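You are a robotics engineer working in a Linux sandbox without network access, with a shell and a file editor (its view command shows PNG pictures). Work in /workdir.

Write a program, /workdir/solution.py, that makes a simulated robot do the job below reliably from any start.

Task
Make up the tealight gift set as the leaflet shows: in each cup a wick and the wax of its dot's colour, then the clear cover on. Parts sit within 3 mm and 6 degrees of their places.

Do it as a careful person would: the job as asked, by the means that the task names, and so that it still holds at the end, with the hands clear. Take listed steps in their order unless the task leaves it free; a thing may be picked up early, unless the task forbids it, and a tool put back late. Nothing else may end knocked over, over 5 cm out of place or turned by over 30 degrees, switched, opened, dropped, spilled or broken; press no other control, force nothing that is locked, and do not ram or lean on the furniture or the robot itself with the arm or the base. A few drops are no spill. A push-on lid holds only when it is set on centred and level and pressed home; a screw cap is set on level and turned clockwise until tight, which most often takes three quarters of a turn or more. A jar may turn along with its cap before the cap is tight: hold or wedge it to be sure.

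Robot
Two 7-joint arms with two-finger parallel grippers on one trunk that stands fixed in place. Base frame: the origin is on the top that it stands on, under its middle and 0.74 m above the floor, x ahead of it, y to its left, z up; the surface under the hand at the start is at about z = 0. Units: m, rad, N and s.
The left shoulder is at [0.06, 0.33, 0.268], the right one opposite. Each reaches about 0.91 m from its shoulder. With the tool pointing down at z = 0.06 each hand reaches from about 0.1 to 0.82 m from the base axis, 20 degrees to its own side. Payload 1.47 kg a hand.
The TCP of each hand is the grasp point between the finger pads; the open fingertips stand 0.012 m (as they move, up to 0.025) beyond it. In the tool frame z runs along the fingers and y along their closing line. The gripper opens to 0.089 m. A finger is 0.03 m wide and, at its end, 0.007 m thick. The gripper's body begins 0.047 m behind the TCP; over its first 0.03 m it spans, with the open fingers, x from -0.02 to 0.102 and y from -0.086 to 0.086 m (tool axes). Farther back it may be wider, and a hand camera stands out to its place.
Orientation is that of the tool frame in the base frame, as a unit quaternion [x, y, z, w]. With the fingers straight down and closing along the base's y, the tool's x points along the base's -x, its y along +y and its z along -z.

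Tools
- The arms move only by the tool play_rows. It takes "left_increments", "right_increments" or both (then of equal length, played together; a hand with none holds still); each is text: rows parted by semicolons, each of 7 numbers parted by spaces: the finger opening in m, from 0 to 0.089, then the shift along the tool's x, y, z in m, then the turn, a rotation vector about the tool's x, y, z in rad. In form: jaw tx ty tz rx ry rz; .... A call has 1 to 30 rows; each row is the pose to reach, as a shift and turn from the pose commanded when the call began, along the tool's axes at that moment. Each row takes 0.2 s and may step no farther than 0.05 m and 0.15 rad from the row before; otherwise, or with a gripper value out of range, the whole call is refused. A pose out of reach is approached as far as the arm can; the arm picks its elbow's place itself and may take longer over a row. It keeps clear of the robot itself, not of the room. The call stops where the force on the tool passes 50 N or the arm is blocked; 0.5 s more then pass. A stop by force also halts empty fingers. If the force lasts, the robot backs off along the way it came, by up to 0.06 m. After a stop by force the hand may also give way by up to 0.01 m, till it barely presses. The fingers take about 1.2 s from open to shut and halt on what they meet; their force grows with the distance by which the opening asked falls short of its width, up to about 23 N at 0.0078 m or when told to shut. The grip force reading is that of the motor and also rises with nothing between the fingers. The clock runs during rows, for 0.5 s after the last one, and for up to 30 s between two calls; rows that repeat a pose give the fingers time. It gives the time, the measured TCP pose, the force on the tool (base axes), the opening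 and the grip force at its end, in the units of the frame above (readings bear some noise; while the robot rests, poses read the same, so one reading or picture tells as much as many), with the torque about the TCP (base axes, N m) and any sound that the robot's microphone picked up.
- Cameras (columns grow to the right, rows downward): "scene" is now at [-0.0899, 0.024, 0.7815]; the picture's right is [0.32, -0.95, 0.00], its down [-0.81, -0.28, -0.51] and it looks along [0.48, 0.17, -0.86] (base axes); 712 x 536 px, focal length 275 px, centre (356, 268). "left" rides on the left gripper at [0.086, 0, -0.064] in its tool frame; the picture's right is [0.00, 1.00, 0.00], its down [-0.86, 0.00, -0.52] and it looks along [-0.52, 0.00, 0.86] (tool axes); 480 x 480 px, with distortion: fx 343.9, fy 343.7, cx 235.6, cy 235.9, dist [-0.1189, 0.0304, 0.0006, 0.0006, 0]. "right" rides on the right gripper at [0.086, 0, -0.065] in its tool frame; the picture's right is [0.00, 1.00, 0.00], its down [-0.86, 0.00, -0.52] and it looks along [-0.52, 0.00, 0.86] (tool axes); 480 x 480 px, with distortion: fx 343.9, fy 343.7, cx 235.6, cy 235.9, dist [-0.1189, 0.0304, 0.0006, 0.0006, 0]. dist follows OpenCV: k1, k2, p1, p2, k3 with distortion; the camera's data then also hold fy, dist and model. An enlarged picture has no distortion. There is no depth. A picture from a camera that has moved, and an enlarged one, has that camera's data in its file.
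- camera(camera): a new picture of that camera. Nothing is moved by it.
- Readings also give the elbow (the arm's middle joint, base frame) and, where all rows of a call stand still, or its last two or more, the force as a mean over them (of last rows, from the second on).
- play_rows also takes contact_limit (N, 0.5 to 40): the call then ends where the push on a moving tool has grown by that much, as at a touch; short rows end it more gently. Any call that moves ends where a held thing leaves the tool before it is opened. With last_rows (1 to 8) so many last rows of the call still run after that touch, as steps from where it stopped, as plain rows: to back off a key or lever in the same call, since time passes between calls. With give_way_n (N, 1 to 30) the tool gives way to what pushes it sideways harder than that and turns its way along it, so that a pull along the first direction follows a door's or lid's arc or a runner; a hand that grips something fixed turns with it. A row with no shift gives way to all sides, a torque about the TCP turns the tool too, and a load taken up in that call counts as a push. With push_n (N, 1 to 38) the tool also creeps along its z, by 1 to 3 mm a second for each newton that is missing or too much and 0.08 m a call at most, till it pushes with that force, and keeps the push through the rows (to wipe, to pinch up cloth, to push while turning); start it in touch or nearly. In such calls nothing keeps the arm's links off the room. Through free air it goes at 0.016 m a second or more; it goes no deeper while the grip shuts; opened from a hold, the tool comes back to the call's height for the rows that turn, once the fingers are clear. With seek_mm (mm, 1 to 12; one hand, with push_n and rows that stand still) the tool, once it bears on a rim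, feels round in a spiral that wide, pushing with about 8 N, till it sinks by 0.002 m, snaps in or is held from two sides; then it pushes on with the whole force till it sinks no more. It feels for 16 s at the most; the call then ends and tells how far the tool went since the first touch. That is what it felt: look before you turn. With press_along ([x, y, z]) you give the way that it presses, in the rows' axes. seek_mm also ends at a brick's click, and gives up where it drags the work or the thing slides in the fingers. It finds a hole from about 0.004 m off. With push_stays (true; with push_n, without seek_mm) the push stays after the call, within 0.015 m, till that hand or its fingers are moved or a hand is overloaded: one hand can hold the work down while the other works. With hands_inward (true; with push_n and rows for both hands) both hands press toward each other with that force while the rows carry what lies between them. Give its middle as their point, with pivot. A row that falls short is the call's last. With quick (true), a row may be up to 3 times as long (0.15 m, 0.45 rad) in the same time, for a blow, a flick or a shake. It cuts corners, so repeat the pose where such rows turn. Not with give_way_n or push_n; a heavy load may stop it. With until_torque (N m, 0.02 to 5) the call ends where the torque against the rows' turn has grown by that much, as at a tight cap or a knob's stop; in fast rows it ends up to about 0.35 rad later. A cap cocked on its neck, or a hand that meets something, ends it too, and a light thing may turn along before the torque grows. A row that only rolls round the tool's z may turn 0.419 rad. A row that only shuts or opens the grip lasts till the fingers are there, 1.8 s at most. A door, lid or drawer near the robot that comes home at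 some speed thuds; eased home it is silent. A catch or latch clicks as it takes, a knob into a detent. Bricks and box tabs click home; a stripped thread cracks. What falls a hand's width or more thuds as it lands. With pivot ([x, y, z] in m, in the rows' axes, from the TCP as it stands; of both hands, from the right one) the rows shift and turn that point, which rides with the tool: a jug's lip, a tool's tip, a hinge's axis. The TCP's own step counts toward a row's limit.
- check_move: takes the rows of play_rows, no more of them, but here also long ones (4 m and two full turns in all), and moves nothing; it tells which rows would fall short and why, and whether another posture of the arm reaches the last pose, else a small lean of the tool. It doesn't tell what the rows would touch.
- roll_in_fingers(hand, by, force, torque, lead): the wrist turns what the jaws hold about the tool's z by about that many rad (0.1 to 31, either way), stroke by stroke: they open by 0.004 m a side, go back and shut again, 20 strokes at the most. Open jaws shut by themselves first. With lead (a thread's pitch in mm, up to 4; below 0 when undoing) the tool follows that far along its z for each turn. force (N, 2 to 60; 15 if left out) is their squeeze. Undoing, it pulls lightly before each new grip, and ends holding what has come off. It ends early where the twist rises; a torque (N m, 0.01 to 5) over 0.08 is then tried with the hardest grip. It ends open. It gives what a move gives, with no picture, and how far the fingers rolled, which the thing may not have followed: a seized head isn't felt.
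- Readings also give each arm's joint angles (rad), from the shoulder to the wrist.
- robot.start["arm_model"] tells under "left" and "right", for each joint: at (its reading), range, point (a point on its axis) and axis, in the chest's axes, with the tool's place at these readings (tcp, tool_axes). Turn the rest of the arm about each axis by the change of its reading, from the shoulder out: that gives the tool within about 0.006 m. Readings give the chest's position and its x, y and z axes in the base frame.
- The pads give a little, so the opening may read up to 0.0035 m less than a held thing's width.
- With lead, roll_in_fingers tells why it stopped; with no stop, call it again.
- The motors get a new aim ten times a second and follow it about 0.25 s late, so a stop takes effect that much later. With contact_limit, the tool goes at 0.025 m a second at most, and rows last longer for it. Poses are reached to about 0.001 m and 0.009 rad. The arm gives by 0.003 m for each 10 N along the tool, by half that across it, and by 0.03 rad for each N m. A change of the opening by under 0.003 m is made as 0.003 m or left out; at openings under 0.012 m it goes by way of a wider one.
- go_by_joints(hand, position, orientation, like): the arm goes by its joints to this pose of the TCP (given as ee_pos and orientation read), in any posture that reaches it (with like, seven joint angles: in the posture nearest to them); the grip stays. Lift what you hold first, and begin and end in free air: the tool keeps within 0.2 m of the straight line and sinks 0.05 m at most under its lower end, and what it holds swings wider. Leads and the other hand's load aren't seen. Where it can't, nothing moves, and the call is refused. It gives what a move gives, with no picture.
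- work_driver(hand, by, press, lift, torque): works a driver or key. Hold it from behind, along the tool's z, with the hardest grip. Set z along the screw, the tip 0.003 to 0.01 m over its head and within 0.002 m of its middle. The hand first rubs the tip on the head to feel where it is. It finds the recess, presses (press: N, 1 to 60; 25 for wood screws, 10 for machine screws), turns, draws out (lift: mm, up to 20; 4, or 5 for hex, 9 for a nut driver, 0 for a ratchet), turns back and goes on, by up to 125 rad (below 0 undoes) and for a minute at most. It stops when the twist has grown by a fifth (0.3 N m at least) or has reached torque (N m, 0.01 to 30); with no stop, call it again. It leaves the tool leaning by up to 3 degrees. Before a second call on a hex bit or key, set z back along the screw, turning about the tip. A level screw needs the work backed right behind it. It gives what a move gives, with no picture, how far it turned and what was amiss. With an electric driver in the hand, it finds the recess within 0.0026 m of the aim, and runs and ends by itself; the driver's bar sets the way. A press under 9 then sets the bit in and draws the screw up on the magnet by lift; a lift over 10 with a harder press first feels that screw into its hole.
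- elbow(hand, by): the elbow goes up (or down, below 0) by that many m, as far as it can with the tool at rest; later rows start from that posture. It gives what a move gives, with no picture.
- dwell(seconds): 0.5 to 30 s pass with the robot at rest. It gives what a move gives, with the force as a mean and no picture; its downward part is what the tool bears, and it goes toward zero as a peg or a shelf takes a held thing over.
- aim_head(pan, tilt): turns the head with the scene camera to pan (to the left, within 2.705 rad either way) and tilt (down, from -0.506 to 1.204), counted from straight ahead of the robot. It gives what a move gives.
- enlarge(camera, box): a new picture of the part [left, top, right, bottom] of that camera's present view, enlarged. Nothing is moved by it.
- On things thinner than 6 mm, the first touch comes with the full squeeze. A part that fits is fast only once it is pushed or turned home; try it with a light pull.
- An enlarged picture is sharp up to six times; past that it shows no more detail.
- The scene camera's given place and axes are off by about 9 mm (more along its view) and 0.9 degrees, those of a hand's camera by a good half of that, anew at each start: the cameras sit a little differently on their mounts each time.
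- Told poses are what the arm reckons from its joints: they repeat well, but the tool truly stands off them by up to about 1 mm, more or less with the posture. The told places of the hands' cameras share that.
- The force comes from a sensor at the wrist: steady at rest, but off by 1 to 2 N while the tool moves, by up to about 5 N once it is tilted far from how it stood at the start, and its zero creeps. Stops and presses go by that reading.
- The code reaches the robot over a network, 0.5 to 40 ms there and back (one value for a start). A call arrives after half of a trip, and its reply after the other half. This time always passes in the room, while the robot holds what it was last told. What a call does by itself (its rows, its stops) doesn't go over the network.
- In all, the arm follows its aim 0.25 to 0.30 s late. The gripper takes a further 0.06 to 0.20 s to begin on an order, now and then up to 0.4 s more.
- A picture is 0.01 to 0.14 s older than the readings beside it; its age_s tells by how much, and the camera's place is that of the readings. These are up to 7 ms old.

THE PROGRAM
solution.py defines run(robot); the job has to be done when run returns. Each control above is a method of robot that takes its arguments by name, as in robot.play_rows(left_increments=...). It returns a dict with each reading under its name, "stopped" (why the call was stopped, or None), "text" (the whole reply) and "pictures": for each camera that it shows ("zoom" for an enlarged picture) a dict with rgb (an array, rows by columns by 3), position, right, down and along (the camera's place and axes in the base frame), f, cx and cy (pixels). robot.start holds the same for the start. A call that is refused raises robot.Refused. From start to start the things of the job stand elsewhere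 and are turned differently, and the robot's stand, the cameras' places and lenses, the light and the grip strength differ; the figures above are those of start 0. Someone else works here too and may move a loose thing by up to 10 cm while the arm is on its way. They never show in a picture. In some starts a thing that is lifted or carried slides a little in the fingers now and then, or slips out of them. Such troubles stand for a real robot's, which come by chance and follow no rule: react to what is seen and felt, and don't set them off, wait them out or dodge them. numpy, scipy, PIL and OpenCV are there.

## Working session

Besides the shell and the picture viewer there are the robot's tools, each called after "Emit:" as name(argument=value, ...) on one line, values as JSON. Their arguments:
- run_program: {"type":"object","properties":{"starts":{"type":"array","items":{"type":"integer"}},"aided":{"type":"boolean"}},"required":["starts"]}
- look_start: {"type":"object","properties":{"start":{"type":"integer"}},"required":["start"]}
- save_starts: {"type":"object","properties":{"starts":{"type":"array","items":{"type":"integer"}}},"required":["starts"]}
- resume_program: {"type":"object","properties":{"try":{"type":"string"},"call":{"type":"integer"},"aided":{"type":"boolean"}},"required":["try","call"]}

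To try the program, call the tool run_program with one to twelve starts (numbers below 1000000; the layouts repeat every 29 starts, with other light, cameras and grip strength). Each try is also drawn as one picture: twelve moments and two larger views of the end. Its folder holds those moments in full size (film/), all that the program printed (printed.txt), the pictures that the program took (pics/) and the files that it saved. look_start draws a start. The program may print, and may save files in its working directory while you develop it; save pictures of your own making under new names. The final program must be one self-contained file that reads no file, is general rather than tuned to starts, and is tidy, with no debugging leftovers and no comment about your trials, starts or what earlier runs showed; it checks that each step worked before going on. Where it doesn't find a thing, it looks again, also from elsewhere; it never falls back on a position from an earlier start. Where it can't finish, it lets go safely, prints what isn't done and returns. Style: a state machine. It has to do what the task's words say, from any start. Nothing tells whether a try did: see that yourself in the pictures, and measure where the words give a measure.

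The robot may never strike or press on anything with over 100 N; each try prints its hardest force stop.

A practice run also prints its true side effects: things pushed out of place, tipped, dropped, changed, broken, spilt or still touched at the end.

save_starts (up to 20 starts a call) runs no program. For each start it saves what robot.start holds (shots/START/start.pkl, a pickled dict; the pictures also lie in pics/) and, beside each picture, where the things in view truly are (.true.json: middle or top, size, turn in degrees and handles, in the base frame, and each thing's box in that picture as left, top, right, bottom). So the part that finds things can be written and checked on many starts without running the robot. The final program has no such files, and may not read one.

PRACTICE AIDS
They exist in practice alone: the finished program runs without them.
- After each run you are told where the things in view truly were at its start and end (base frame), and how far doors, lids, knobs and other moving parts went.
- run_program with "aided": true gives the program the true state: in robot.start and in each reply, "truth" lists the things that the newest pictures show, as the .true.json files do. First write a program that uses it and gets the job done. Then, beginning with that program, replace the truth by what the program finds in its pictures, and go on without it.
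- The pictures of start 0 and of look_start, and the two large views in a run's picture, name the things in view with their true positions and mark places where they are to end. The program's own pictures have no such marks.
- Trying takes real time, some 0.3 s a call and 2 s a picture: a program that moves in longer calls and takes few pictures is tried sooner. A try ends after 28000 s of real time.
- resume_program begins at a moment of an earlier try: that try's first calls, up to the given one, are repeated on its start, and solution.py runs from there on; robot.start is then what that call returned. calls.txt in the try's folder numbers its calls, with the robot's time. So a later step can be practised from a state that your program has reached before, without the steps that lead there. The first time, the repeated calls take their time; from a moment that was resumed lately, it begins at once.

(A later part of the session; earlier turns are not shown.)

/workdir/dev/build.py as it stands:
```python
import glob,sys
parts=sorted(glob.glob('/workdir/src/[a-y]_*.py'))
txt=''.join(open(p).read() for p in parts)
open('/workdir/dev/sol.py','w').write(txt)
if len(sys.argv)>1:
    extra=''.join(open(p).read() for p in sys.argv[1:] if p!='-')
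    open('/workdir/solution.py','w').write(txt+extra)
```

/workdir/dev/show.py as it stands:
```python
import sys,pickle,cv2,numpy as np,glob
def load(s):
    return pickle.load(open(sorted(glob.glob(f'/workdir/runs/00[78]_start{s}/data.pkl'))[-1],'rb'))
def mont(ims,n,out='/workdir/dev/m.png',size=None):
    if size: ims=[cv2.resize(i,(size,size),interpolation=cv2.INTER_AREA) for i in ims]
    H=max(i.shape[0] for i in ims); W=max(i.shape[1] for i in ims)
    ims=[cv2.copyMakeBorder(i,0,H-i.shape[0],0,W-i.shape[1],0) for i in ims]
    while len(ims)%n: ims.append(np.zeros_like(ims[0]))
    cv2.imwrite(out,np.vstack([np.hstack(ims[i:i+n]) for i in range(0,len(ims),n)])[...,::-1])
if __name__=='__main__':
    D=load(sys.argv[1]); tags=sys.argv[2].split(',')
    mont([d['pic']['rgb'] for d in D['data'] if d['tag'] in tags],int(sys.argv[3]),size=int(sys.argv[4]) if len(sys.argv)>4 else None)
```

```bash
cd /workdir && cat dev/x1.py; echo ------; cat dev/tf.py; echo ------; cat dev/tp.py; echo -----; cat dev/tc.py; echo ----; cat dev/th.py
```

```text
import pickle
np.set_printoptions(precision=4,suppress=True,linewidth=200)
def run(robot):
    LOG=open('log.txt','w',buffering=1)
    L=Arm(robot,'left'); R=Arm(robot,'right'); mount=np.zeros(6); data=[]; truth={}
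    def log(*a): print(*a,'| p',L.place,'w',L.width,L.reply['left_grip_force'],'F',L.force,'stop',L.reply['stopped'],[l for l in L.reply['text'].split('\n') if 'sound' in l.lower() or 'click' in l.lower()],file=LOG)
    def shot(tag,box=None):
        o=robot.camera(camera='left') if box is None else robot.enlarge(camera='left',box=box)
        pic=o['pictures']['left' if box is None else 'zoom']
        data.append(dict(tag=tag,pic=pic,p=L.place,R=L.axes,w=L.width,truth=o.get('truth')))
        v=View(pic,mount,None); v.truth=[t for t in o.get('truth',[]) if 'size' in t]
        for t in v.truth: truth[(t['name'],tuple(t['centre']))]=t
        return v
    def go(p,A):
        q,_=L.model.best(p,A); L.swing(q,(p,A))
    R.read(robot.elbow(hand='right',by=0.3)); R.shift([-0.03,0,0.1]); R.swing(np.array([0.1,-0.6,0,1.6,0,0.9,np.clip(R.joints[6],-2.5,2.5)]))
    L.glide(np.array([np.clip(L.place[0],0.25,0.38),min(L.place[1],0.65),0.33]))
    V=[]
    for y in (-0.1,0.2,0.5):
        A=pointing(np.pi/2,0.45); go(np.array([0.33,y,0.36])-A@CAMERA_PLACE,A); V.append(shot('survey'))
    T=list(truth.values())
    h=find_holder(V); V=[v for v in V if holder_guesses(v)]
    for yaw,lean,dist in [(4.4,0.5,0.2),(4.4,0,0.18),(3.14,0.1,0.2),(1.3,0.5,0.2),(1.3,0,0.18)]:
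        A=pointing(yaw,lean); go(placed(h,[0,0,0.02])-A@(CAMERA_PLACE+CAMERA_AXIS*dist),A); V.append(shot('cal'))
    h,sh=calibrate(V,mount,h); print(h,mount,sh)
    def yaw_for(p,yaws): return min(yaws,key=lambda y:L.model.best(p,pointing(y))[1])
    def hover(p,A,z=0.13):
        L.glide(np.r_[L.place[:2],z]); go(np.r_[p[:2],z],A)
    ZOOM=[106,220,366,480]
    def pick(top,A,depth,size,opening,squeeze):
        p=top+A[:,2]*(depth-fingertip(size)); hover(p-A[:,2]*0.06,A); L.grip(opening); L.glide(p-A[:,2]*0.05,A); L.glide(p-A[:,2]*0.02,A); L.glide(p,A,contact_limit=4); log('at pick',p)
        L.grip(max(size-squeeze,0)); log('gripped'); rel=(top-L.place)@L.axes; L.shift([0,0,0.05]); log('lifted'); return rel
    def put(top,rel,tag,gap,opening,yaws=None):
        A=pointing(yaw_for(top+[0,0,0.05],yaws or [h[2],h[2]+np.pi])); p=top-A@rel
        hover(p,A); L.glide(p+[0,0,gap+0.045],A); shot(tag+' high',ZOOM); L.glide(p+[0,0,gap+0.004],A); L.glide(p+[0,0,gap+0.004],A); log('above',p); shot(tag+' low',ZOOM)
        L.shift([0,0,-gap-0.007],contact_limit=3,step=0.002); log('down',((L.place-p)*1000).round(1)); L.grip(opening); log('open'); L.shift([0,0,0.05]); v=shot(tag+' done',ZOOM)
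        print(tag,top,[(t['name'][-4:],t['centre'],t['tilt']) for t in v.truth if np.linalg.norm(np.array(t['centre'][:2])-top[:2])<0.015 or 'holder' in t['name']],file=LOG)
    def of(n): return sorted([t for t in T if n in t['name'] and not t['tilt']],key=lambda t:t['centre'][1])
    P=placed(h,POCKETS)
    for i,t in enumerate(of('metal cup')):
        top=np.array(t['centre'])+[0,0,0.009]
        rel=pick(top,pointing(np.pi),0.008,0.041,0.056,[0.002,0.004,0.006,0.01][i]); shot('cup held',ZOOM)
        put(np.r_[P[i,:2],0.0345]+rot('z',h[2])@[0,[0,0.001,0.0017,0][i],0],rel,'cup',0.009,0.05)
    for i,t in enumerate(of('wick')):
        top=np.array(t['centre'])+[0,0,0.019]
        if i==0:
            spot=np.array([0.3,0.42,0.009])
            for ang in (0.5,0.75,0.95,1.1,1.25):
                A=pointing(np.pi/2+0.3,0.3); rel=pick(top,A,0.012,0.0024,0.02,0.01)
                B=pointing(np.pi/2+0.3,0.3-ang); ax=B@A.T@UP; foot=spot+[0,0,0.00725*np.sin(ang)+0.0015]
                p=foot+ax*0.038-B@rel; hover(p,B); L.glide(p+[0,0,0.02],B); L.glide(p,B,contact_limit=2); log('tilted',ang); shot('tilt')
                L.grip(0.025); L.shift(-B[:,2]*0.05); L.shift([0,0,0.05]); A=pointing(np.pi/2+0.3,0.3); go(spot-A@(CAMERA_PLACE+CAMERA_AXIS*0.22),A); v=shot('tipped')
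                w=min([t for t in v.truth if 'wick' in t['name']],key=lambda t:np.linalg.norm(np.array(t['centre'])-spot)); print('tip',ang,w['centre'],w['tilt'])
                if w['tilt']: break
                top=np.array(w['centre'])+[0,0,0.019]
            if w['tilt']: continue
        rel=pick(top,pointing(np.pi/2+0.3),0.012,0.0024,0.02,0.01); shot('wick held',ZOOM)
        put(np.r_[P[i,:2],0.0545],rel,'wick',0.02,0.02)
    for i,t in enumerate(of('wax blank')):
        top=np.array(t['centre'])+[0,0,0.012]
        rel=pick(top,pointing(np.pi),[0.005,0.009,0.009,0.012][i],0.036,0.052,0.005); shot('wax held',ZOOM)
        put(np.r_[P[i,:2],0.0405],rel,'wax',0.038,0.046)
    t=of('cover')[0]; top=np.array(t['centre'])+[0,0,0.023]; y=np.radians(t['yaw'])
    A=pointing(yaw_for(top,[y,y+np.pi])); rel=pick(top+A[:,0]*0.0,A,0.02,0.053,0.075,0.005); shot('cover held')
    A=pointing(yaw_for(placed(h,[0,0,0.1]),[h[2],h[2]+np.pi])); p=placed(h,[0,0,0.061])-A@rel
    hover(p,A,0.15); L.glide(p+[0,0,0.055]+rot('z',h[2])@[0,0.07,0],A); shot('cover side'); L.glide(p+[0,0,0.055]+rot('z',h[2])@[0,-0.07,0],A); shot('cover side')
    L.glide(p+[0,0,0.055],A); shot('cover high'); L.glide(p+[0,0,0.014],A); L.glide(p+[0,0,0.014],A); shot('cover low'); log('above',p)
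    for lim in (2,4,8):
        L.glide(p-[0,0,0.004],contact_limit=lim,step=0.002); log('down',lim,((L.place-p)*1000).round(1))
    L.grip(0.075); L.shift([0,0,0.06]); v=shot('cover done'); print([(t['name'][-5:],t['centre'],t['tilt'],t['yaw']) for t in v.truth],file=LOG)
    pickle.dump(dict(data=data,mount=mount,h=h),open('data.pkl','wb'))
------
import sys; sys.path.insert(0,'dev')
from dbg import *
np.set_printoptions(precision=2)
C=pickle.load(open('dev/cal.pkl','rb'))
def fing(w,g):
    za,yb,zc,yd=g; x=0.0155; tip=fingertip(w); out=[]
    for s in (1,-1):
        h=w/2
        out+=[segment((x-0.001,s*(h+0.003),tip-za),(x-0.001,s*(h+0.006),tip-za),8),segment((x,s*(h+yb),tip-0.006),(x,s*(h+yb),tip-0.018),8),
              segment((x,s*(h+0.0085),tip-zc),(x,s*(h+0.0115),tip-zc),8),segment((x,s*(h+yd),tip-0.024),(x,s*(h+yd),tip-0.036),8)]
    return join(out)
g0=np.array([0.001,0.007,0.0205,0.0125]); ims=[]; R=[]
for s in C:
    D=show.load(s); line=f'{s}:'
    for tag in('cal','half','closed'):
        V=[View(d['pic'],C[s][0],(d['p'],d['R'],d['w'])) for d in D['data'] if d['tag']==tag]
        for v in V: v.open=np.ones((480,480),np.float32)
        def curves(x,v):
            P,T=fing(v.tool[2],x[3:]); return v.tool[0]+(P+x[:3])@v.tool[1].T,T@v.tool[1].T,np.ones(len(P),bool)
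        x,sh=fit_edges(V,curves,np.r_[0,0,0,g0],(0.003,0.0015,0.0007),lambda x:[x[0]*1e5,x[2]*1e5])
        line+=f' {tag} w{V[0].tool[2]} y{x[1]*1000:.2f} {x[3:]*1000} {sh:.2f}'; R.append(x)
        if s in(1,9): v=V[0]; ims.append(crop(v,v.tool[0]+v.tool[1]@[0.015,0.035*(tag=='cal')+0.02*(tag=='half'),0.005],[(curves(x,v)[0],(255,0,0))],half=0.03,size=400))
    print(line)
print(np.median(np.array(R).reshape(-1,3,7),0)*1000)
show.mont(ims,3)
------
import sys,time,pickle; sys.path.insert(0,'/workdir/dev')
import show
from sol import *
np.set_printoptions(precision=1,suppress=True,linewidth=200)
C=pickle.load(open('dev/cal.pkl','rb'))
for s in [int(a) for a in sys.argv[1:]] or C:
    D=show.load(s); mount=C[s][0]; t=time.time()
    V=[View(d['pic'],mount,None) for d in D['data'] if d['tag'] in('survey','high')]
    line=f'{s}: '
    for kind in ('cup',)+WAXES:
        T=[x for x in D['things'] if ('metal cup' if kind=='cup' else 'blank') in x['name']]
        P=sorted([fit_round(V,kind,sp) for sp in round_spots(V,kind,WORK_AREA,8 if kind in('cup','cream') else 3)],key=lambda p:-p.score)
        line+=f'\n   {kind}: ' if kind in('cup','pink') else f' {kind}: '
        for p in [p for p in P[:6 if kind=='cup' else 2] if p.score>0.45]:
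            x=min(T,key=lambda x:np.linalg.norm(p.middle-x['centre'])); e=np.linalg.norm(p.middle-x['centre'])*1000
            line+=f"{p.score:.2f}"+(f"(e{e:.1f} t{np.degrees(p.tilt):.0f}/{x['tilt']}) " if e<25 else f'(X{(p.middle*1000).round().astype(int).tolist()}t{np.degrees(p.tilt):.0f}) '.replace(', ',','))
    print(line,round(time.time()-t,1))
-----
import sys,time,pickle; sys.path.insert(0,'/workdir/dev')
import show
from sol import *
np.set_printoptions(precision=4,suppress=True,linewidth=200)
out={}
for s in [1,9,10,11,13,15,21,22,24,25,27,28]:
    D=show.load(s); mount=np.zeros(6); t=time.time()
    V={k:[View(d['pic'],mount,(d['p'],d['R'],d['w'])) for d in D['data'] if d['tag']==k] for k in('survey','high','cal')}
    p0=find_holder(V['survey']+V['high'])
    H=[t for t in D['things'] if 'holder' in t['name']][0]; yaw=np.radians(H['yaw'])
    tr=np.r_[np.array(H['centre'][:2])+0.0048*np.array([-np.sin(yaw),np.cos(yaw)]),yaw]
    vs=V['cal']+[v for v in V['survey'] if holder_guesses(v)]
    p,sh=calibrate(vs,mount,p0)
    res=[fit_edges([v],lambda x,_:holder_curves(x),p,(0.001,0.0007))[0]-p for v in vs]
    print(s,len(vs),'coarse',((p0-tr)[:2]*1000).round(1),'fine',((p-tr)[:2]*1000).round(1),np.degrees(wrap(p[2]-tr[2])).round(1),'mount',(mount*1000).round(1),round(sh,2),'res',(np.abs(res).max(0)*1000).round(2),round(time.time()-t,1))
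    out[s]=(mount.copy(),p)
pickle.dump(out,open('/workdir/dev/cal.pkl','wb'))
----
import sys; sys.path.insert(0,'dev')
from dbg import *
np.set_printoptions(precision=2)
ims=[]
for run in ['009_start8','009_start20']:
    DD=pickle.load(open(f'runs/{run}/data.pkl','rb')); D=DD['data']; n={}
    for d in D:
        k=d['tag'].split()[0]
        if d['tag'].endswith(('high','low')) and d['w']>0.001 and abs(d['w']-0.0367)>3e-4:
            kind={'wax':'cream'}.get(k,k); v=View(d['pic'],DD['mount'],None); v.open=np.ones((480,480),np.float32)
            i=n[d['tag']]=n.get(d['tag'],-1)+1
            depth={'cup':0.008,'wick':0.012,'wax':[0.005,0.009,0.009,0.012][i%4],'cover':0.02}[k]
            top=d['p']+d['R'][:,2]*(fingertip(d['w'])-depth); ax=d['R']@DOWN
            e=Part(kind,top-ax[:,2]*SIZES[kind][1],ax); t=time.time()
            p=fit_held(v,e,d['R'])
            print(run[-2:],d['tag'],'top',(p.top-e.top)@d['R']*1000,'foot',(p.foot-e.foot)@d['R']*1000,'rot',np.degrees(Rotation.from_matrix(p.axes@e.axes.T).as_rotvec()@d['R']),round(p.score,2),round(time.time()-t,1))
            if d['tag'].endswith('high') and i in(0,2): ims.append(crop(v,p.top if k=='cover' else p.middle,[(curvepts(p,v),(255,0,0))],half=0.08 if k=='cover' else 0.026,size=400))
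show.mont(ims,4)
```

View /workdir/start0/pics/000_scene.png

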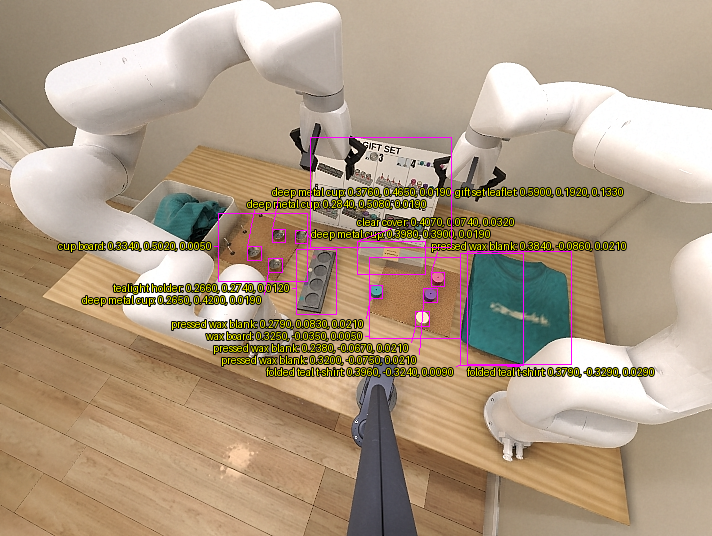

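```bash
cd /workdir && python3 dev/build.py && python3 - <<'E'
import sys; sys.path.insert(0,'dev')
import show, numpy as np
D=show.load(1)
from collections import Counter
print(Counter(d['tag'] for d in D['data']))
for t in D['things']: print(t)
print([ (d['tag'],d['extra']) for d in D['data'] if d['tag']=='part'][:5])
show.mont([d['pic']['rgb'] for d in D['data'] if d['tag'] in('high','survey')],4,size=360)
E
cat dev/collect.py
```

```text
Counter({'part': 17, 'survey': 9, 'cal': 8, 'high': 3, 'closed': 1, 'half': 1})
{'name': 'tealight holder', 'centre': [0.248, 0.122, 0.012], 'size': [0.22, 0.074, 0.024], 'yaw': -6.0, 'tilt': 0, 'foot_top_z': [0.0, 0.024]}
{'name': 'deep metal cup', 'centre': [0.252, 0.238, 0.019], 'size': [0.041, 0.041, 0.019], 'yaw': 148.0, 'tilt': 0, 'foot_top_z': [0.009, 0.028]}
{'name': 'pressed wax blank', 'centre': [0.261, -0.175, 0.021], 'size': [0.036, 0.036, 0.024], 'yaw': 175.0, 'tilt': 0, 'foot_top_z': [0.009, 0.033]}
{'name': 'deep metal cup', 'centre': [0.244, 0.363, 0.019], 'size': [0.041, 0.041, 0.019], 'yaw': 167.0, 'tilt': 0, 'foot_top_z': [0.009, 0.028]}
{'name': 'pressed wax blank', 'centre': [0.316, -0.208, 0.021], 'size': [0.036, 0.036, 0.024], 'yaw': 95.0, 'tilt': 0, 'foot_top_z': [0.009, 0.033]}
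{'name': 'deep metal cup', 'centre': [0.344, 0.371, 0.019], 'size': [0.041, 0.041, 0.019], 'yaw': 139.0, 'tilt': 0, 'foot_top_z': [0.009, 0.028]}
{'name': 'waxed wick', 'centre': [0.467, 0.295, 0.004], 'size': [0.015, 0.014, 0.038], 'yaw': -65.0, 'tilt': 99, 'foot_top_z': [-0.008, 0.017]}
{'name': 'pressed wax blank', 'centre': [0.299, -0.057, 0.019], 'size': [0.036, 0.036, 0.024], 'yaw': -130.0, 'tilt': 28, 'foot_top_z': [-0.004, 0.041]}
{'name': 'deep metal cup', 'centre': [0.416, 0.342, 0.019], 'size': [0.041, 0.041, 0.019], 'yaw': 99.0, 'tilt': 0, 'foot_top_z': [0.009, 0.028]}
{'name': 'pressed wax blank', 'centre': [0.387, -0.03, 0.012], 'size': [0.036, 0.036, 0.024], 'yaw': -37.0, 'tilt': 0, 'foot_top_z': [0.0, 0.024]}
{'name': 'clear cover', 'centre': [0.401, -0.185, 0.032], 'size': [0.209, 0.053, 0.046], 'yaw': -90.0, 'tilt': 0, 'foot_top_z': [0.009, 0.055]}
{'name': 'gift set leaflet', 'centre': [0.606, 0.092, 0.133], 'size': [0.42, 0.193, 0.265], 'yaw': -89.0, 'tilt': 0, 'foot_top_z': [0.0, 0.265]}
{'name': 'wax board', 'centre': [0.325, -0.185, 0.005], 'size': [0.24, 0.22, 0.009], 'yaw': -90.0, 'tilt': 0, 'foot_top_z': [0.0, 0.009]}
{'name': 'cup board', 'centre': [0.325, 0.345, 0.005], 'size': [0.22, 0.22, 0.009], 'yaw': -90.0, 'tilt': 0, 'foot_top_z': [0.0, 0.009]}
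{'name': 'folded teal t-shirt', 'centre': [0.379, -0.479, 0.029], 'size': [0.286, 0.372, 0.02], 'yaw': -89.0, 'tilt': 0, 'foot_top_z': [0.02, 0.039]}
{'name': 'folded teal t-shirt', 'centre': [0.396, -0.474, 0.009], 'size': [0.286, 0.372, 0.02], 'yaw': -91.0, 'tilt': 0, 'foot_top_z': [-0.004, 0.022]}
{'name': 'waxed wick', 'centre': [0.251, 0.478, 0.019], 'size': [0.015, 0.014, 0.038], 'yaw': -149.0, 'tilt': 39, 'foot_top_z': [-0.002, 0.04]}
{'name': 'waxed wick', 'centre': [0.294, 0.475, 0.017], 'size': [0.015, 0.014, 0.038], 'yaw': -117.0, 'tilt': 49, 'foot_top_z': [-0.002, 0.037]}
{'name': 'waxed wick', 'centre': [0.43, 0.439, 0.028], 'size': [0.015, 0.014, 0.038], 'yaw': 163.0, 'tilt': 0, 'foot_top_z': [0.009, 0.047]}
{'name': 'washing basket', 'centre': [0.32, 0.64, 0.043], 'size': [0.3, 0.23, 0.085], 'yaw': -90.0, 'tilt': 0, 'foot_top_z': [0.0, 0.085]}
[('part', {'name': 'clear cover', 'centre': [0.401, -0.185, 0.032], 'size': [0.209, 0.053, 0.046], 'yaw': -90.0, 'tilt': 0, 'foot_top_z': [0.009, 0.055]}), ('part', {'name': 'clear cover', 'centre': [0.401, -0.185, 0.032], 'size': [0.209, 0.053, 0.046], 'yaw': -90.0, 'tilt': 0, 'foot_top_z': [0.009, 0.055]}), ('part', {'name': 'pressed wax blank', 'centre': [0.299, -0.057, 0.019], 'size': [0.036, 0.036, 0.024], 'yaw': -130.0, 'tilt': 28, 'foot_top_z': [-0.004, 0.041]}), ('part', {'name': 'pressed wax blank', 'centre': [0.299, -0.057, 0.019], 'size': [0.036, 0.036, 0.024], 'yaw': -130.0, 'tilt': 28, 'foot_top_z': [-0.004, 0.041]}), ('part', {'name': 'pressed wax blank', 'centre': [0.299, -0.057, 0.019], 'size': [0.036, 0.036, 0.024], 'yaw': -130.0, 'tilt': 28, 'foot_top_z': [-0.004, 0.041]})]
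import numpy as np, cv2, pickle, time
from scipy.spatial.transform import Rotation as Rot
np.set_printoptions(precision=4, suppress=True, linewidth=200)
LOG=open('log.txt','w',buffering=1)
def down(yaw,tilt=0):
    return (Rot.from_euler('z',yaw)*Rot.from_euler('y',tilt)*Rot.from_quat([0,1,0,0])).as_matrix()
class Arm:
    def __init__(s,robot,h):
        s.r=robot; s.h=h; s.upd(robot.start); s.jaw=robot.start[h+'_grip_width']; s.cp=s.p.copy(); s.cR=s.R.copy()
    def upd(s,o):
        s.o=o; s.p=np.array(o[s.h+'_ee_pos'],float); s.R=Rot.from_quat(o[s.h+'_orientation']).as_matrix()
    def rows(s,p,R,jaw,step=0.04,ang=0.13,hold=0):
        d=s.cR.T@(np.array(p)-s.cp); rv=Rot.from_matrix(s.cR.T@R).as_rotvec()
        n=int(max(1,np.ceil(np.linalg.norm(d)/step),np.ceil(np.linalg.norm(rv)/ang)))
        n=min(n,30-hold)
        L=[[jaw,*(d*(i+1)/n),*(rv*(i+1)/n)] for i in range(n)]
        L+= [L[-1]]*hold
        return ';'.join(' '.join('%.6f'%v for v in r) for r in L)
    def move(s,p=None,R=None,jaw=None,step=0.04,hold=0,**k):
        if R is None: R=s.cR
        if p is None: p=s.cp
        if jaw is not None: s.jaw=jaw
        o=s.r.play_rows(**{s.h+'_increments':s.rows(p,R,s.jaw,step,hold=hold)},**k); s.upd(o)
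        print(s.h,np.array(p),'err mm',((s.p-p)*1000).round(1),'ang',(Rot.from_matrix(s.R@R.T).as_rotvec()*1000).round(1),o['stopped'],'F',o[s.h+'_wrist_force'],'w',o[s.h+'_grip_width'],o[s.h+'_grip_force'],'t',o['clock'],'j',o[s.h+'_joint angles'],file=LOG)
        if o['stopped'] or np.linalg.norm(s.p-p)>0.004: s.cp=s.p.copy(); s.cR=s.R.copy(); print(o['text'].split('clock')[0])
        else: s.cp=np.array(p,float); s.cR=R
        return o
    def joints(s,p,R,like=None):
        k={} if like is None else dict(like=list(like))
        o=s.r.go_by_joints(hand=s.h,position=list(map(float,p)),orientation=list(map(float,Rot.from_matrix(R).as_quat())),**k); s.upd(o)
        s.cp=np.array(p,float); s.cR=R
        print(s.h,'J',np.array(p),'err mm',((s.p-p)*1000).round(1),'ang',(Rot.from_matrix(s.R@R.T).as_rotvec()*1000).round(1),o['stopped'],'t',o['clock'],'j',o[s.h+'_joint angles'],file=LOG)
    def shot(s,name,box=None,cam=None):
        cam=cam or s.h
        o=s.r.camera(camera=cam) if box is None else s.r.enlarge(camera=cam,box=box)
        p=o['pictures'][cam if box is None else 'zoom']
        cv2.imwrite(name+'.png',p['rgb'][...,::-1])
        pickle.dump(dict(pic=p,o=s.o,keys=list(o.keys()),truth=o.get('truth'),hand=s.h),open(name+'.pkl','wb'))
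        return o
def aim(target,R,dist):
    c=np.array([0.086,0,-0.064]); a=np.array([-0.52,0,0.86]); a/=np.linalg.norm(a)
    return np.array(target)-R@(c+a*dist)
def rot(axis, angle):
    v = np.zeros(np.shape(angle) + (3,))
    v[..., "xyz".index(axis)] = angle
    return Rot.from_rotvec(v).as_matrix()
def wrap(a):
    return (a + np.pi) % (2 * np.pi) - np.pi
class Kin:
    def __init__(self, start, hand):
        model = start["arm_model"][hand]
        chest = np.array(start["chest axes"]).T
        points = np.array(model["point"] + [model["tcp"]]) @ chest.T + start["chest position"]
        axes = np.array(model["axis"]) @ chest.T
        for i, angle in enumerate(model["at"]):
            back = Rot.from_rotvec(-angle * axes[i] / np.linalg.norm(axes[i])).as_matrix()
            points[i + 1:] = (points[i + 1:] - points[i]) @ back.T + points[i]
            axes[i + 1:] = axes[i + 1:] @ back.T
        self.shoulder = points[1]
        self.upper, self.fore, self.hand = np.diff(points[[1, 3, 5, 7]], axis=0) * [1, 0, 1]
        self.signs = np.sign(axes[:, 1] + axes[:, 2])
        self.limits = np.array(model["range"])
    def forward(self, q):
        t = np.atleast_2d(q) * self.signs
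        upper = rot("z", t[:, 0]) @ rot("y", t[:, 1]) @ rot("z", t[:, 2])
        fore = upper @ rot("y", t[:, 3])
        hand = fore @ rot("z", t[:, 4]) @ rot("y", t[:, 5])
        elbow = self.shoulder + upper @ self.upper
        wrist = elbow + fore @ self.fore
        return wrist + hand @ self.hand, hand @ rot("z", t[:, 6] + np.pi), elbow, wrist
    def postures(self, p, R):
        t7 = np.tile(np.linspace(-3, 3, 121), 2)
        hand = R @ rot("z", -t7 - np.pi)
        reach = np.einsum("nji,nj->ni", hand, self.shoulder - p + hand @ self.hand)
        a, b = np.linalg.norm(self.upper), np.linalg.norm(self.fore)
        with np.errstate(invalid="ignore"):
            t4 = np.arccos(((reach ** 2).sum(1) - a * a - b * b) / (2 * a * b))
            t4 += np.arctan2(self.upper[0], self.upper[2]) - np.arctan2(self.fore[0], self.fore[2])
            back = -(rot("y", -np.nan_to_num(t4)) @ self.upper + self.fore)
            t6 = np.repeat([1, -1], 121) * np.arccos(back[:, 2] / np.hypot(reach[:, 0], reach[:, 2]))
        t6 = wrap(t6 - np.arctan2(reach[:, 0], reach[:, 2]))
        real = np.isfinite(t4 + t6)
        t4, t6, t7, hand, reach, back = (v[real] for v in (t4, t6, t7, hand, reach, back))
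        if not real.any():
            return np.zeros((0, 7))
        mid = np.einsum("nij,nj->ni", rot("y", t6), reach)
        t5 = wrap(np.arctan2(back[:, 1], back[:, 0]) - np.arctan2(mid[:, 1], mid[:, 0]))
        upper = hand @ rot("y", -t6) @ rot("z", -t5) @ rot("y", -t4)
        t1, t2 = np.arctan2(upper[:, 1, 2], upper[:, 0, 2]), np.arccos(np.clip(upper[:, 2, 2], -1, 1))
        t3 = np.arctan2(upper[:, 2, 1], -upper[:, 2, 0])
        q = np.vstack([np.c_[t1, t2, t3, t4, t5, t6, t7],
                       np.c_[wrap(t1 + np.pi), -t2, wrap(t3 + np.pi), t4, t5, t6, t7]]) * self.signs
        return q[((q > self.limits[:, 0] + 0.02) & (q < self.limits[:, 1] - 0.02)).all(1)]
    def best(self, p, R, near=None):
        q = self.postures(p, R)
        if not len(q): return None
        room = np.minimum(q - self.limits[:, 0], self.limits[:, 1] - q)
        cost = q[:, 2] ** 2 + 0.5 * q[:, 4] ** 2 + 0.2*q[:,0]**2 + (0.03 / room).sum(1)
        return q[cost.argmin()]
def run(robot):
    t0=time.time()
    L=Arm(robot,'left'); R=Arm(robot,'right'); KL=Kin(robot.start,'left'); KR=Kin(robot.start,'right')
    things={}; data=[]
    def note(T):
        for t in T or []:
            if 'size' in t: things[(t['name'],tuple(t['centre']))]=t
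    note(robot.start['truth'])
    def shot(tag,box=None,cam='left',extra=None):
        o=robot.camera(camera=cam) if box is None else robot.enlarge(camera=cam,box=box)
        note(o.get('truth'))
        data.append(dict(tag=tag,pic=o['pictures'][cam if box is None else 'zoom'],p=L.p,R=L.R,w=L.o['left_grip_width'],extra=extra))
    def go(p,Rr):
        q=KL.best(p,Rr)
        if q is None: print('no ik',p); return False
        try: L.joints(p,Rr,q); return True
        except robot.Refused as e: print('refused',p,e); return False
    o=robot.elbow(hand='right',by=0.3); R.upd(o); R.cp=R.p; R.cR=R.R; print('ELBOW',o['stopped'],o['right_joint angles'],o['right_elbow'])
    R.move(R.cp+[-0.03,0,0.1])
    q=np.array([0.1,-0.6,0,1.6,0,0.9,np.clip(R.o['right_joint angles'][6],-2.5,2.5)]); f=KR.forward(q); R.joints(f[0][0],f[1][0],q)
    L.move([np.clip(L.cp[0],0.25,0.38),min(L.cp[1],0.65),0.33])
    cam=np.array([0.086,0,-0.064])
    for c in [(0.53,0.45,0.42),(0.53,0.2,0.42),(0.53,-0.05,0.42)]:
        Rr=down(np.pi/2,0.45)
        if go(c-Rr@cam,Rr): shot('high')
    for i,y in enumerate(np.linspace(-0.15,0.69,9)):
        Rr=down(np.pi/2,0.45); c=np.array([0.38-0.11*(i%2),y,0.29])
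        if go(c-Rr@cam,Rr): shot('survey')
    H=[t for t in things.values() if t['name']=='tealight holder'][0]; c=np.array(H['centre'])+[0,0,0.008]
    for yaw,tilt,dist,off in [(4.4,0.5,0.2,0),(4.4,0.0,0.18,0),(3.14,0.1,0.18,0),(3.14,0.1,0.3,0.0),(3.14,0.1,0.22,0.07),(3.14,0.1,0.22,-0.07),(1.3,0.5,0.2,0),(1.3,0,0.18,0)]:
        Rr=down(yaw,tilt); p=aim(c,Rr,dist)+Rr[:,1]*off
        d=p[:2]-[0.06,0.33]; r=np.linalg.norm(d)
        if r<0.19: p[:2]+=d/r*(0.19-r)
        if go(p,Rr): shot('cal')
    L.move(jaw=0.0); L.move(hold=3); shot('closed',[156,230,316,390]); L.move(jaw=0.04); L.move(hold=2); shot('half',[116,220,356,460]); L.move(jaw=0.089)
    leaf=[t for t in things.values() if 'leaflet' in t['name']][0]
    parts=[t for t in things.values() if t['name'] in('deep metal cup','pressed wax blank','waxed wick','clear cover')]
    parts.sort(key=lambda t:t['centre'][1])
    for t in parts:
        c=np.array(t['centre'])
        if t['name'] in('deep metal cup','pressed wax blank') and not t['tilt'] and hash(tuple(t['centre']))%3: continue
        n=0 if t['tilt'] or 'wick' in t['name'] else 1
        for yaw in ([1.2,2.4,4.9,3.8,0.6] if 'wick' not in t['name'] else [0.75,3.3,1.9]):
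            Rr=down(yaw,0.0); p=aim(c,Rr,0.21 if 'cover' not in t['name'] else 0.23)
            d=p[:2]-[0.06,0.33]; r=np.linalg.norm(d)
            if r<0.19: p[:2]+=d/r*(0.19-r)
            pts=p+np.array([[0.102,0.02,-0.047],[0.102,-0.02,-0.047],[0,0.086,-0.03],[0,-0.086,-0.03],[0,0.06,0.012],[0,-0.06,0.012]])@Rr.T
            if any(abs(q[1]-leaf['centre'][1])<0.3 and q[0]>leaf['centre'][0]-0.0965-0.04+q[2]*0.5 for q in pts): continue
            L.move([min(L.cp[0],0.42),L.cp[1],0.19])
            if not go(np.array([min(p[0],0.42),p[1],0.19]),Rr): continue
            L.move(p,Rr)
            if 'cover' in t['name']: shot('part',extra=t)
            else:
                q=Rr.T@(c-L.p)-cam; u=236+344*q[1]/(q@[-0.52,0,0.86]); v=236+344*(q@[-0.86,0,-0.52])/(q@[-0.52,0,0.86])
                u=int(np.clip(u,90,390)); v=int(np.clip(v,90,390)); shot('part',[u-80,v-80,u+80,v+80],extra=t)
            n+=1
            if n==3: break
    pickle.dump(dict(data=data,things=list(things.values()),start=robot.start),open('data.pkl','wb'))
    print('done',len(data),time.time()-t0)
```

View /workdir/dev/m.png

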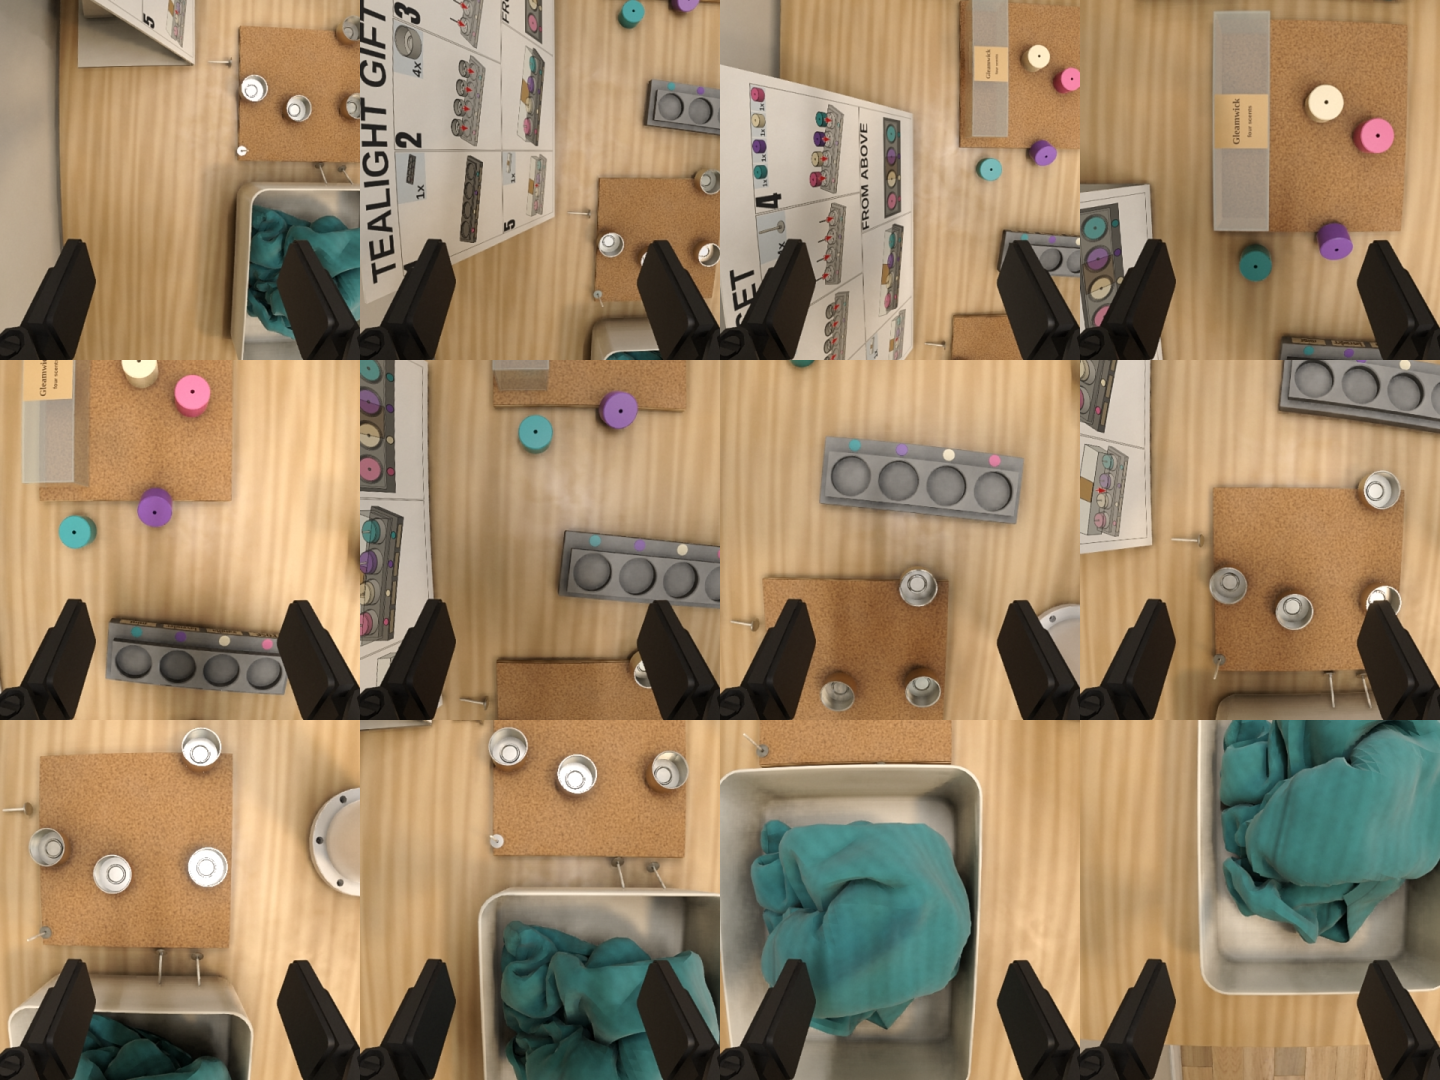

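```bash
cd /workdir && python3 - <<'E'
import sys; sys.path.insert(0,'dev')
import show, numpy as np
ims=[]
for s in [1,9,10,11,13,15,21,22,24,25,27,28]:
    D=show.load(s)
    W=[t for t in D['things'] if 'wick' in t['name']]
    print(s,[(t['centre'],t['tilt']) for t in W], [ (t['centre'][1]) for t in D['things'] if 'basket' in t['name']])
    if s in(1,11,24,13): ims+=[d['pic']['rgb'] for d in D['data'] if d['tag']=='part' and 'wick' in d['extra']['name']][:12]
show.mont(ims,8,size=200)
E
```

```text
1 [([0.467, 0.295, 0.004], 99), ([0.251, 0.478, 0.019], 39), ([0.294, 0.475, 0.017], 49), ([0.43, 0.439, 0.028], 0)] [0.64]
9 [([0.277, 0.463, 0.019], 0), ([0.322, 0.433, 0.028], 0), ([0.391, 0.427, 0.028], 0), ([0.427, 0.433, 0.028], 0)] [0.64]
10 [([0.359, 0.571, 0.028], 0), ([0.375, 0.613, 0.019], 0), ([0.22, 0.6, 0.028], 0), ([0.255, 0.625, 0.017], 50)] [0.79]
11 [([0.422, 0.462, 0.004], 99), ([0.39, 0.554, 0.028], 0), ([0.394, 0.588, 0.028], 0), ([0.32, 0.595, 0.028], 0)] [0.79]
13 [([0.394, 0.536, 0.019], 0), ([0.391, 0.419, 0.019], 0), ([0.256, 0.576, 0.018], 48), ([0.164, 0.573, 0.015], 64)] [0.74]
15 [([0.376, 0.662, 0.028], 0), ([0.338, 0.65, 0.028], 0), ([0.421, 0.637, 0.028], 0), ([0.222, 0.662, 0.028], 0)] [0.84]
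21 [([0.254, 0.603, 0.028], 0), ([0.335, 0.609, 0.028], 0), ([0.301, 0.611, 0.028], 0), ([0.13, 0.606, 0.004], 99)] [0.79]
22 [([0.394, 0.31, 0.019], 0), ([0.25, 0.47, 0.028], 0), ([0.28, 0.485, 0.028], 0), ([0.176, 0.503, 0.028], 0)] [0.69]
24 [([0.375, 0.62, 0.004], 99), ([0.21, 0.627, 0.018], 42), ([0.333, 0.604, 0.019], 0), ([0.405, 0.56, 0.028], 0)] [0.79]
25 [([0.378, 0.449, 0.028], 0), ([0.382, 0.412, 0.028], 0), ([0.244, 0.429, 0.028], 0), ([0.171, 0.465, 0.019], 0)] [0.64]
27 [([0.374, 0.593, 0.028], 0), ([0.439, 0.452, 0.019], 0), ([0.341, 0.584, 0.028], 0), ([0.411, 0.615, 0.028], 0)] [0.79]
28 [([0.261, 0.424, 0.028], 0), ([0.207, 0.431, 0.019], 0), ([0.271, 0.454, 0.028], 0), ([0.24, 0.476, 0.018], 46)] [0.64]
```

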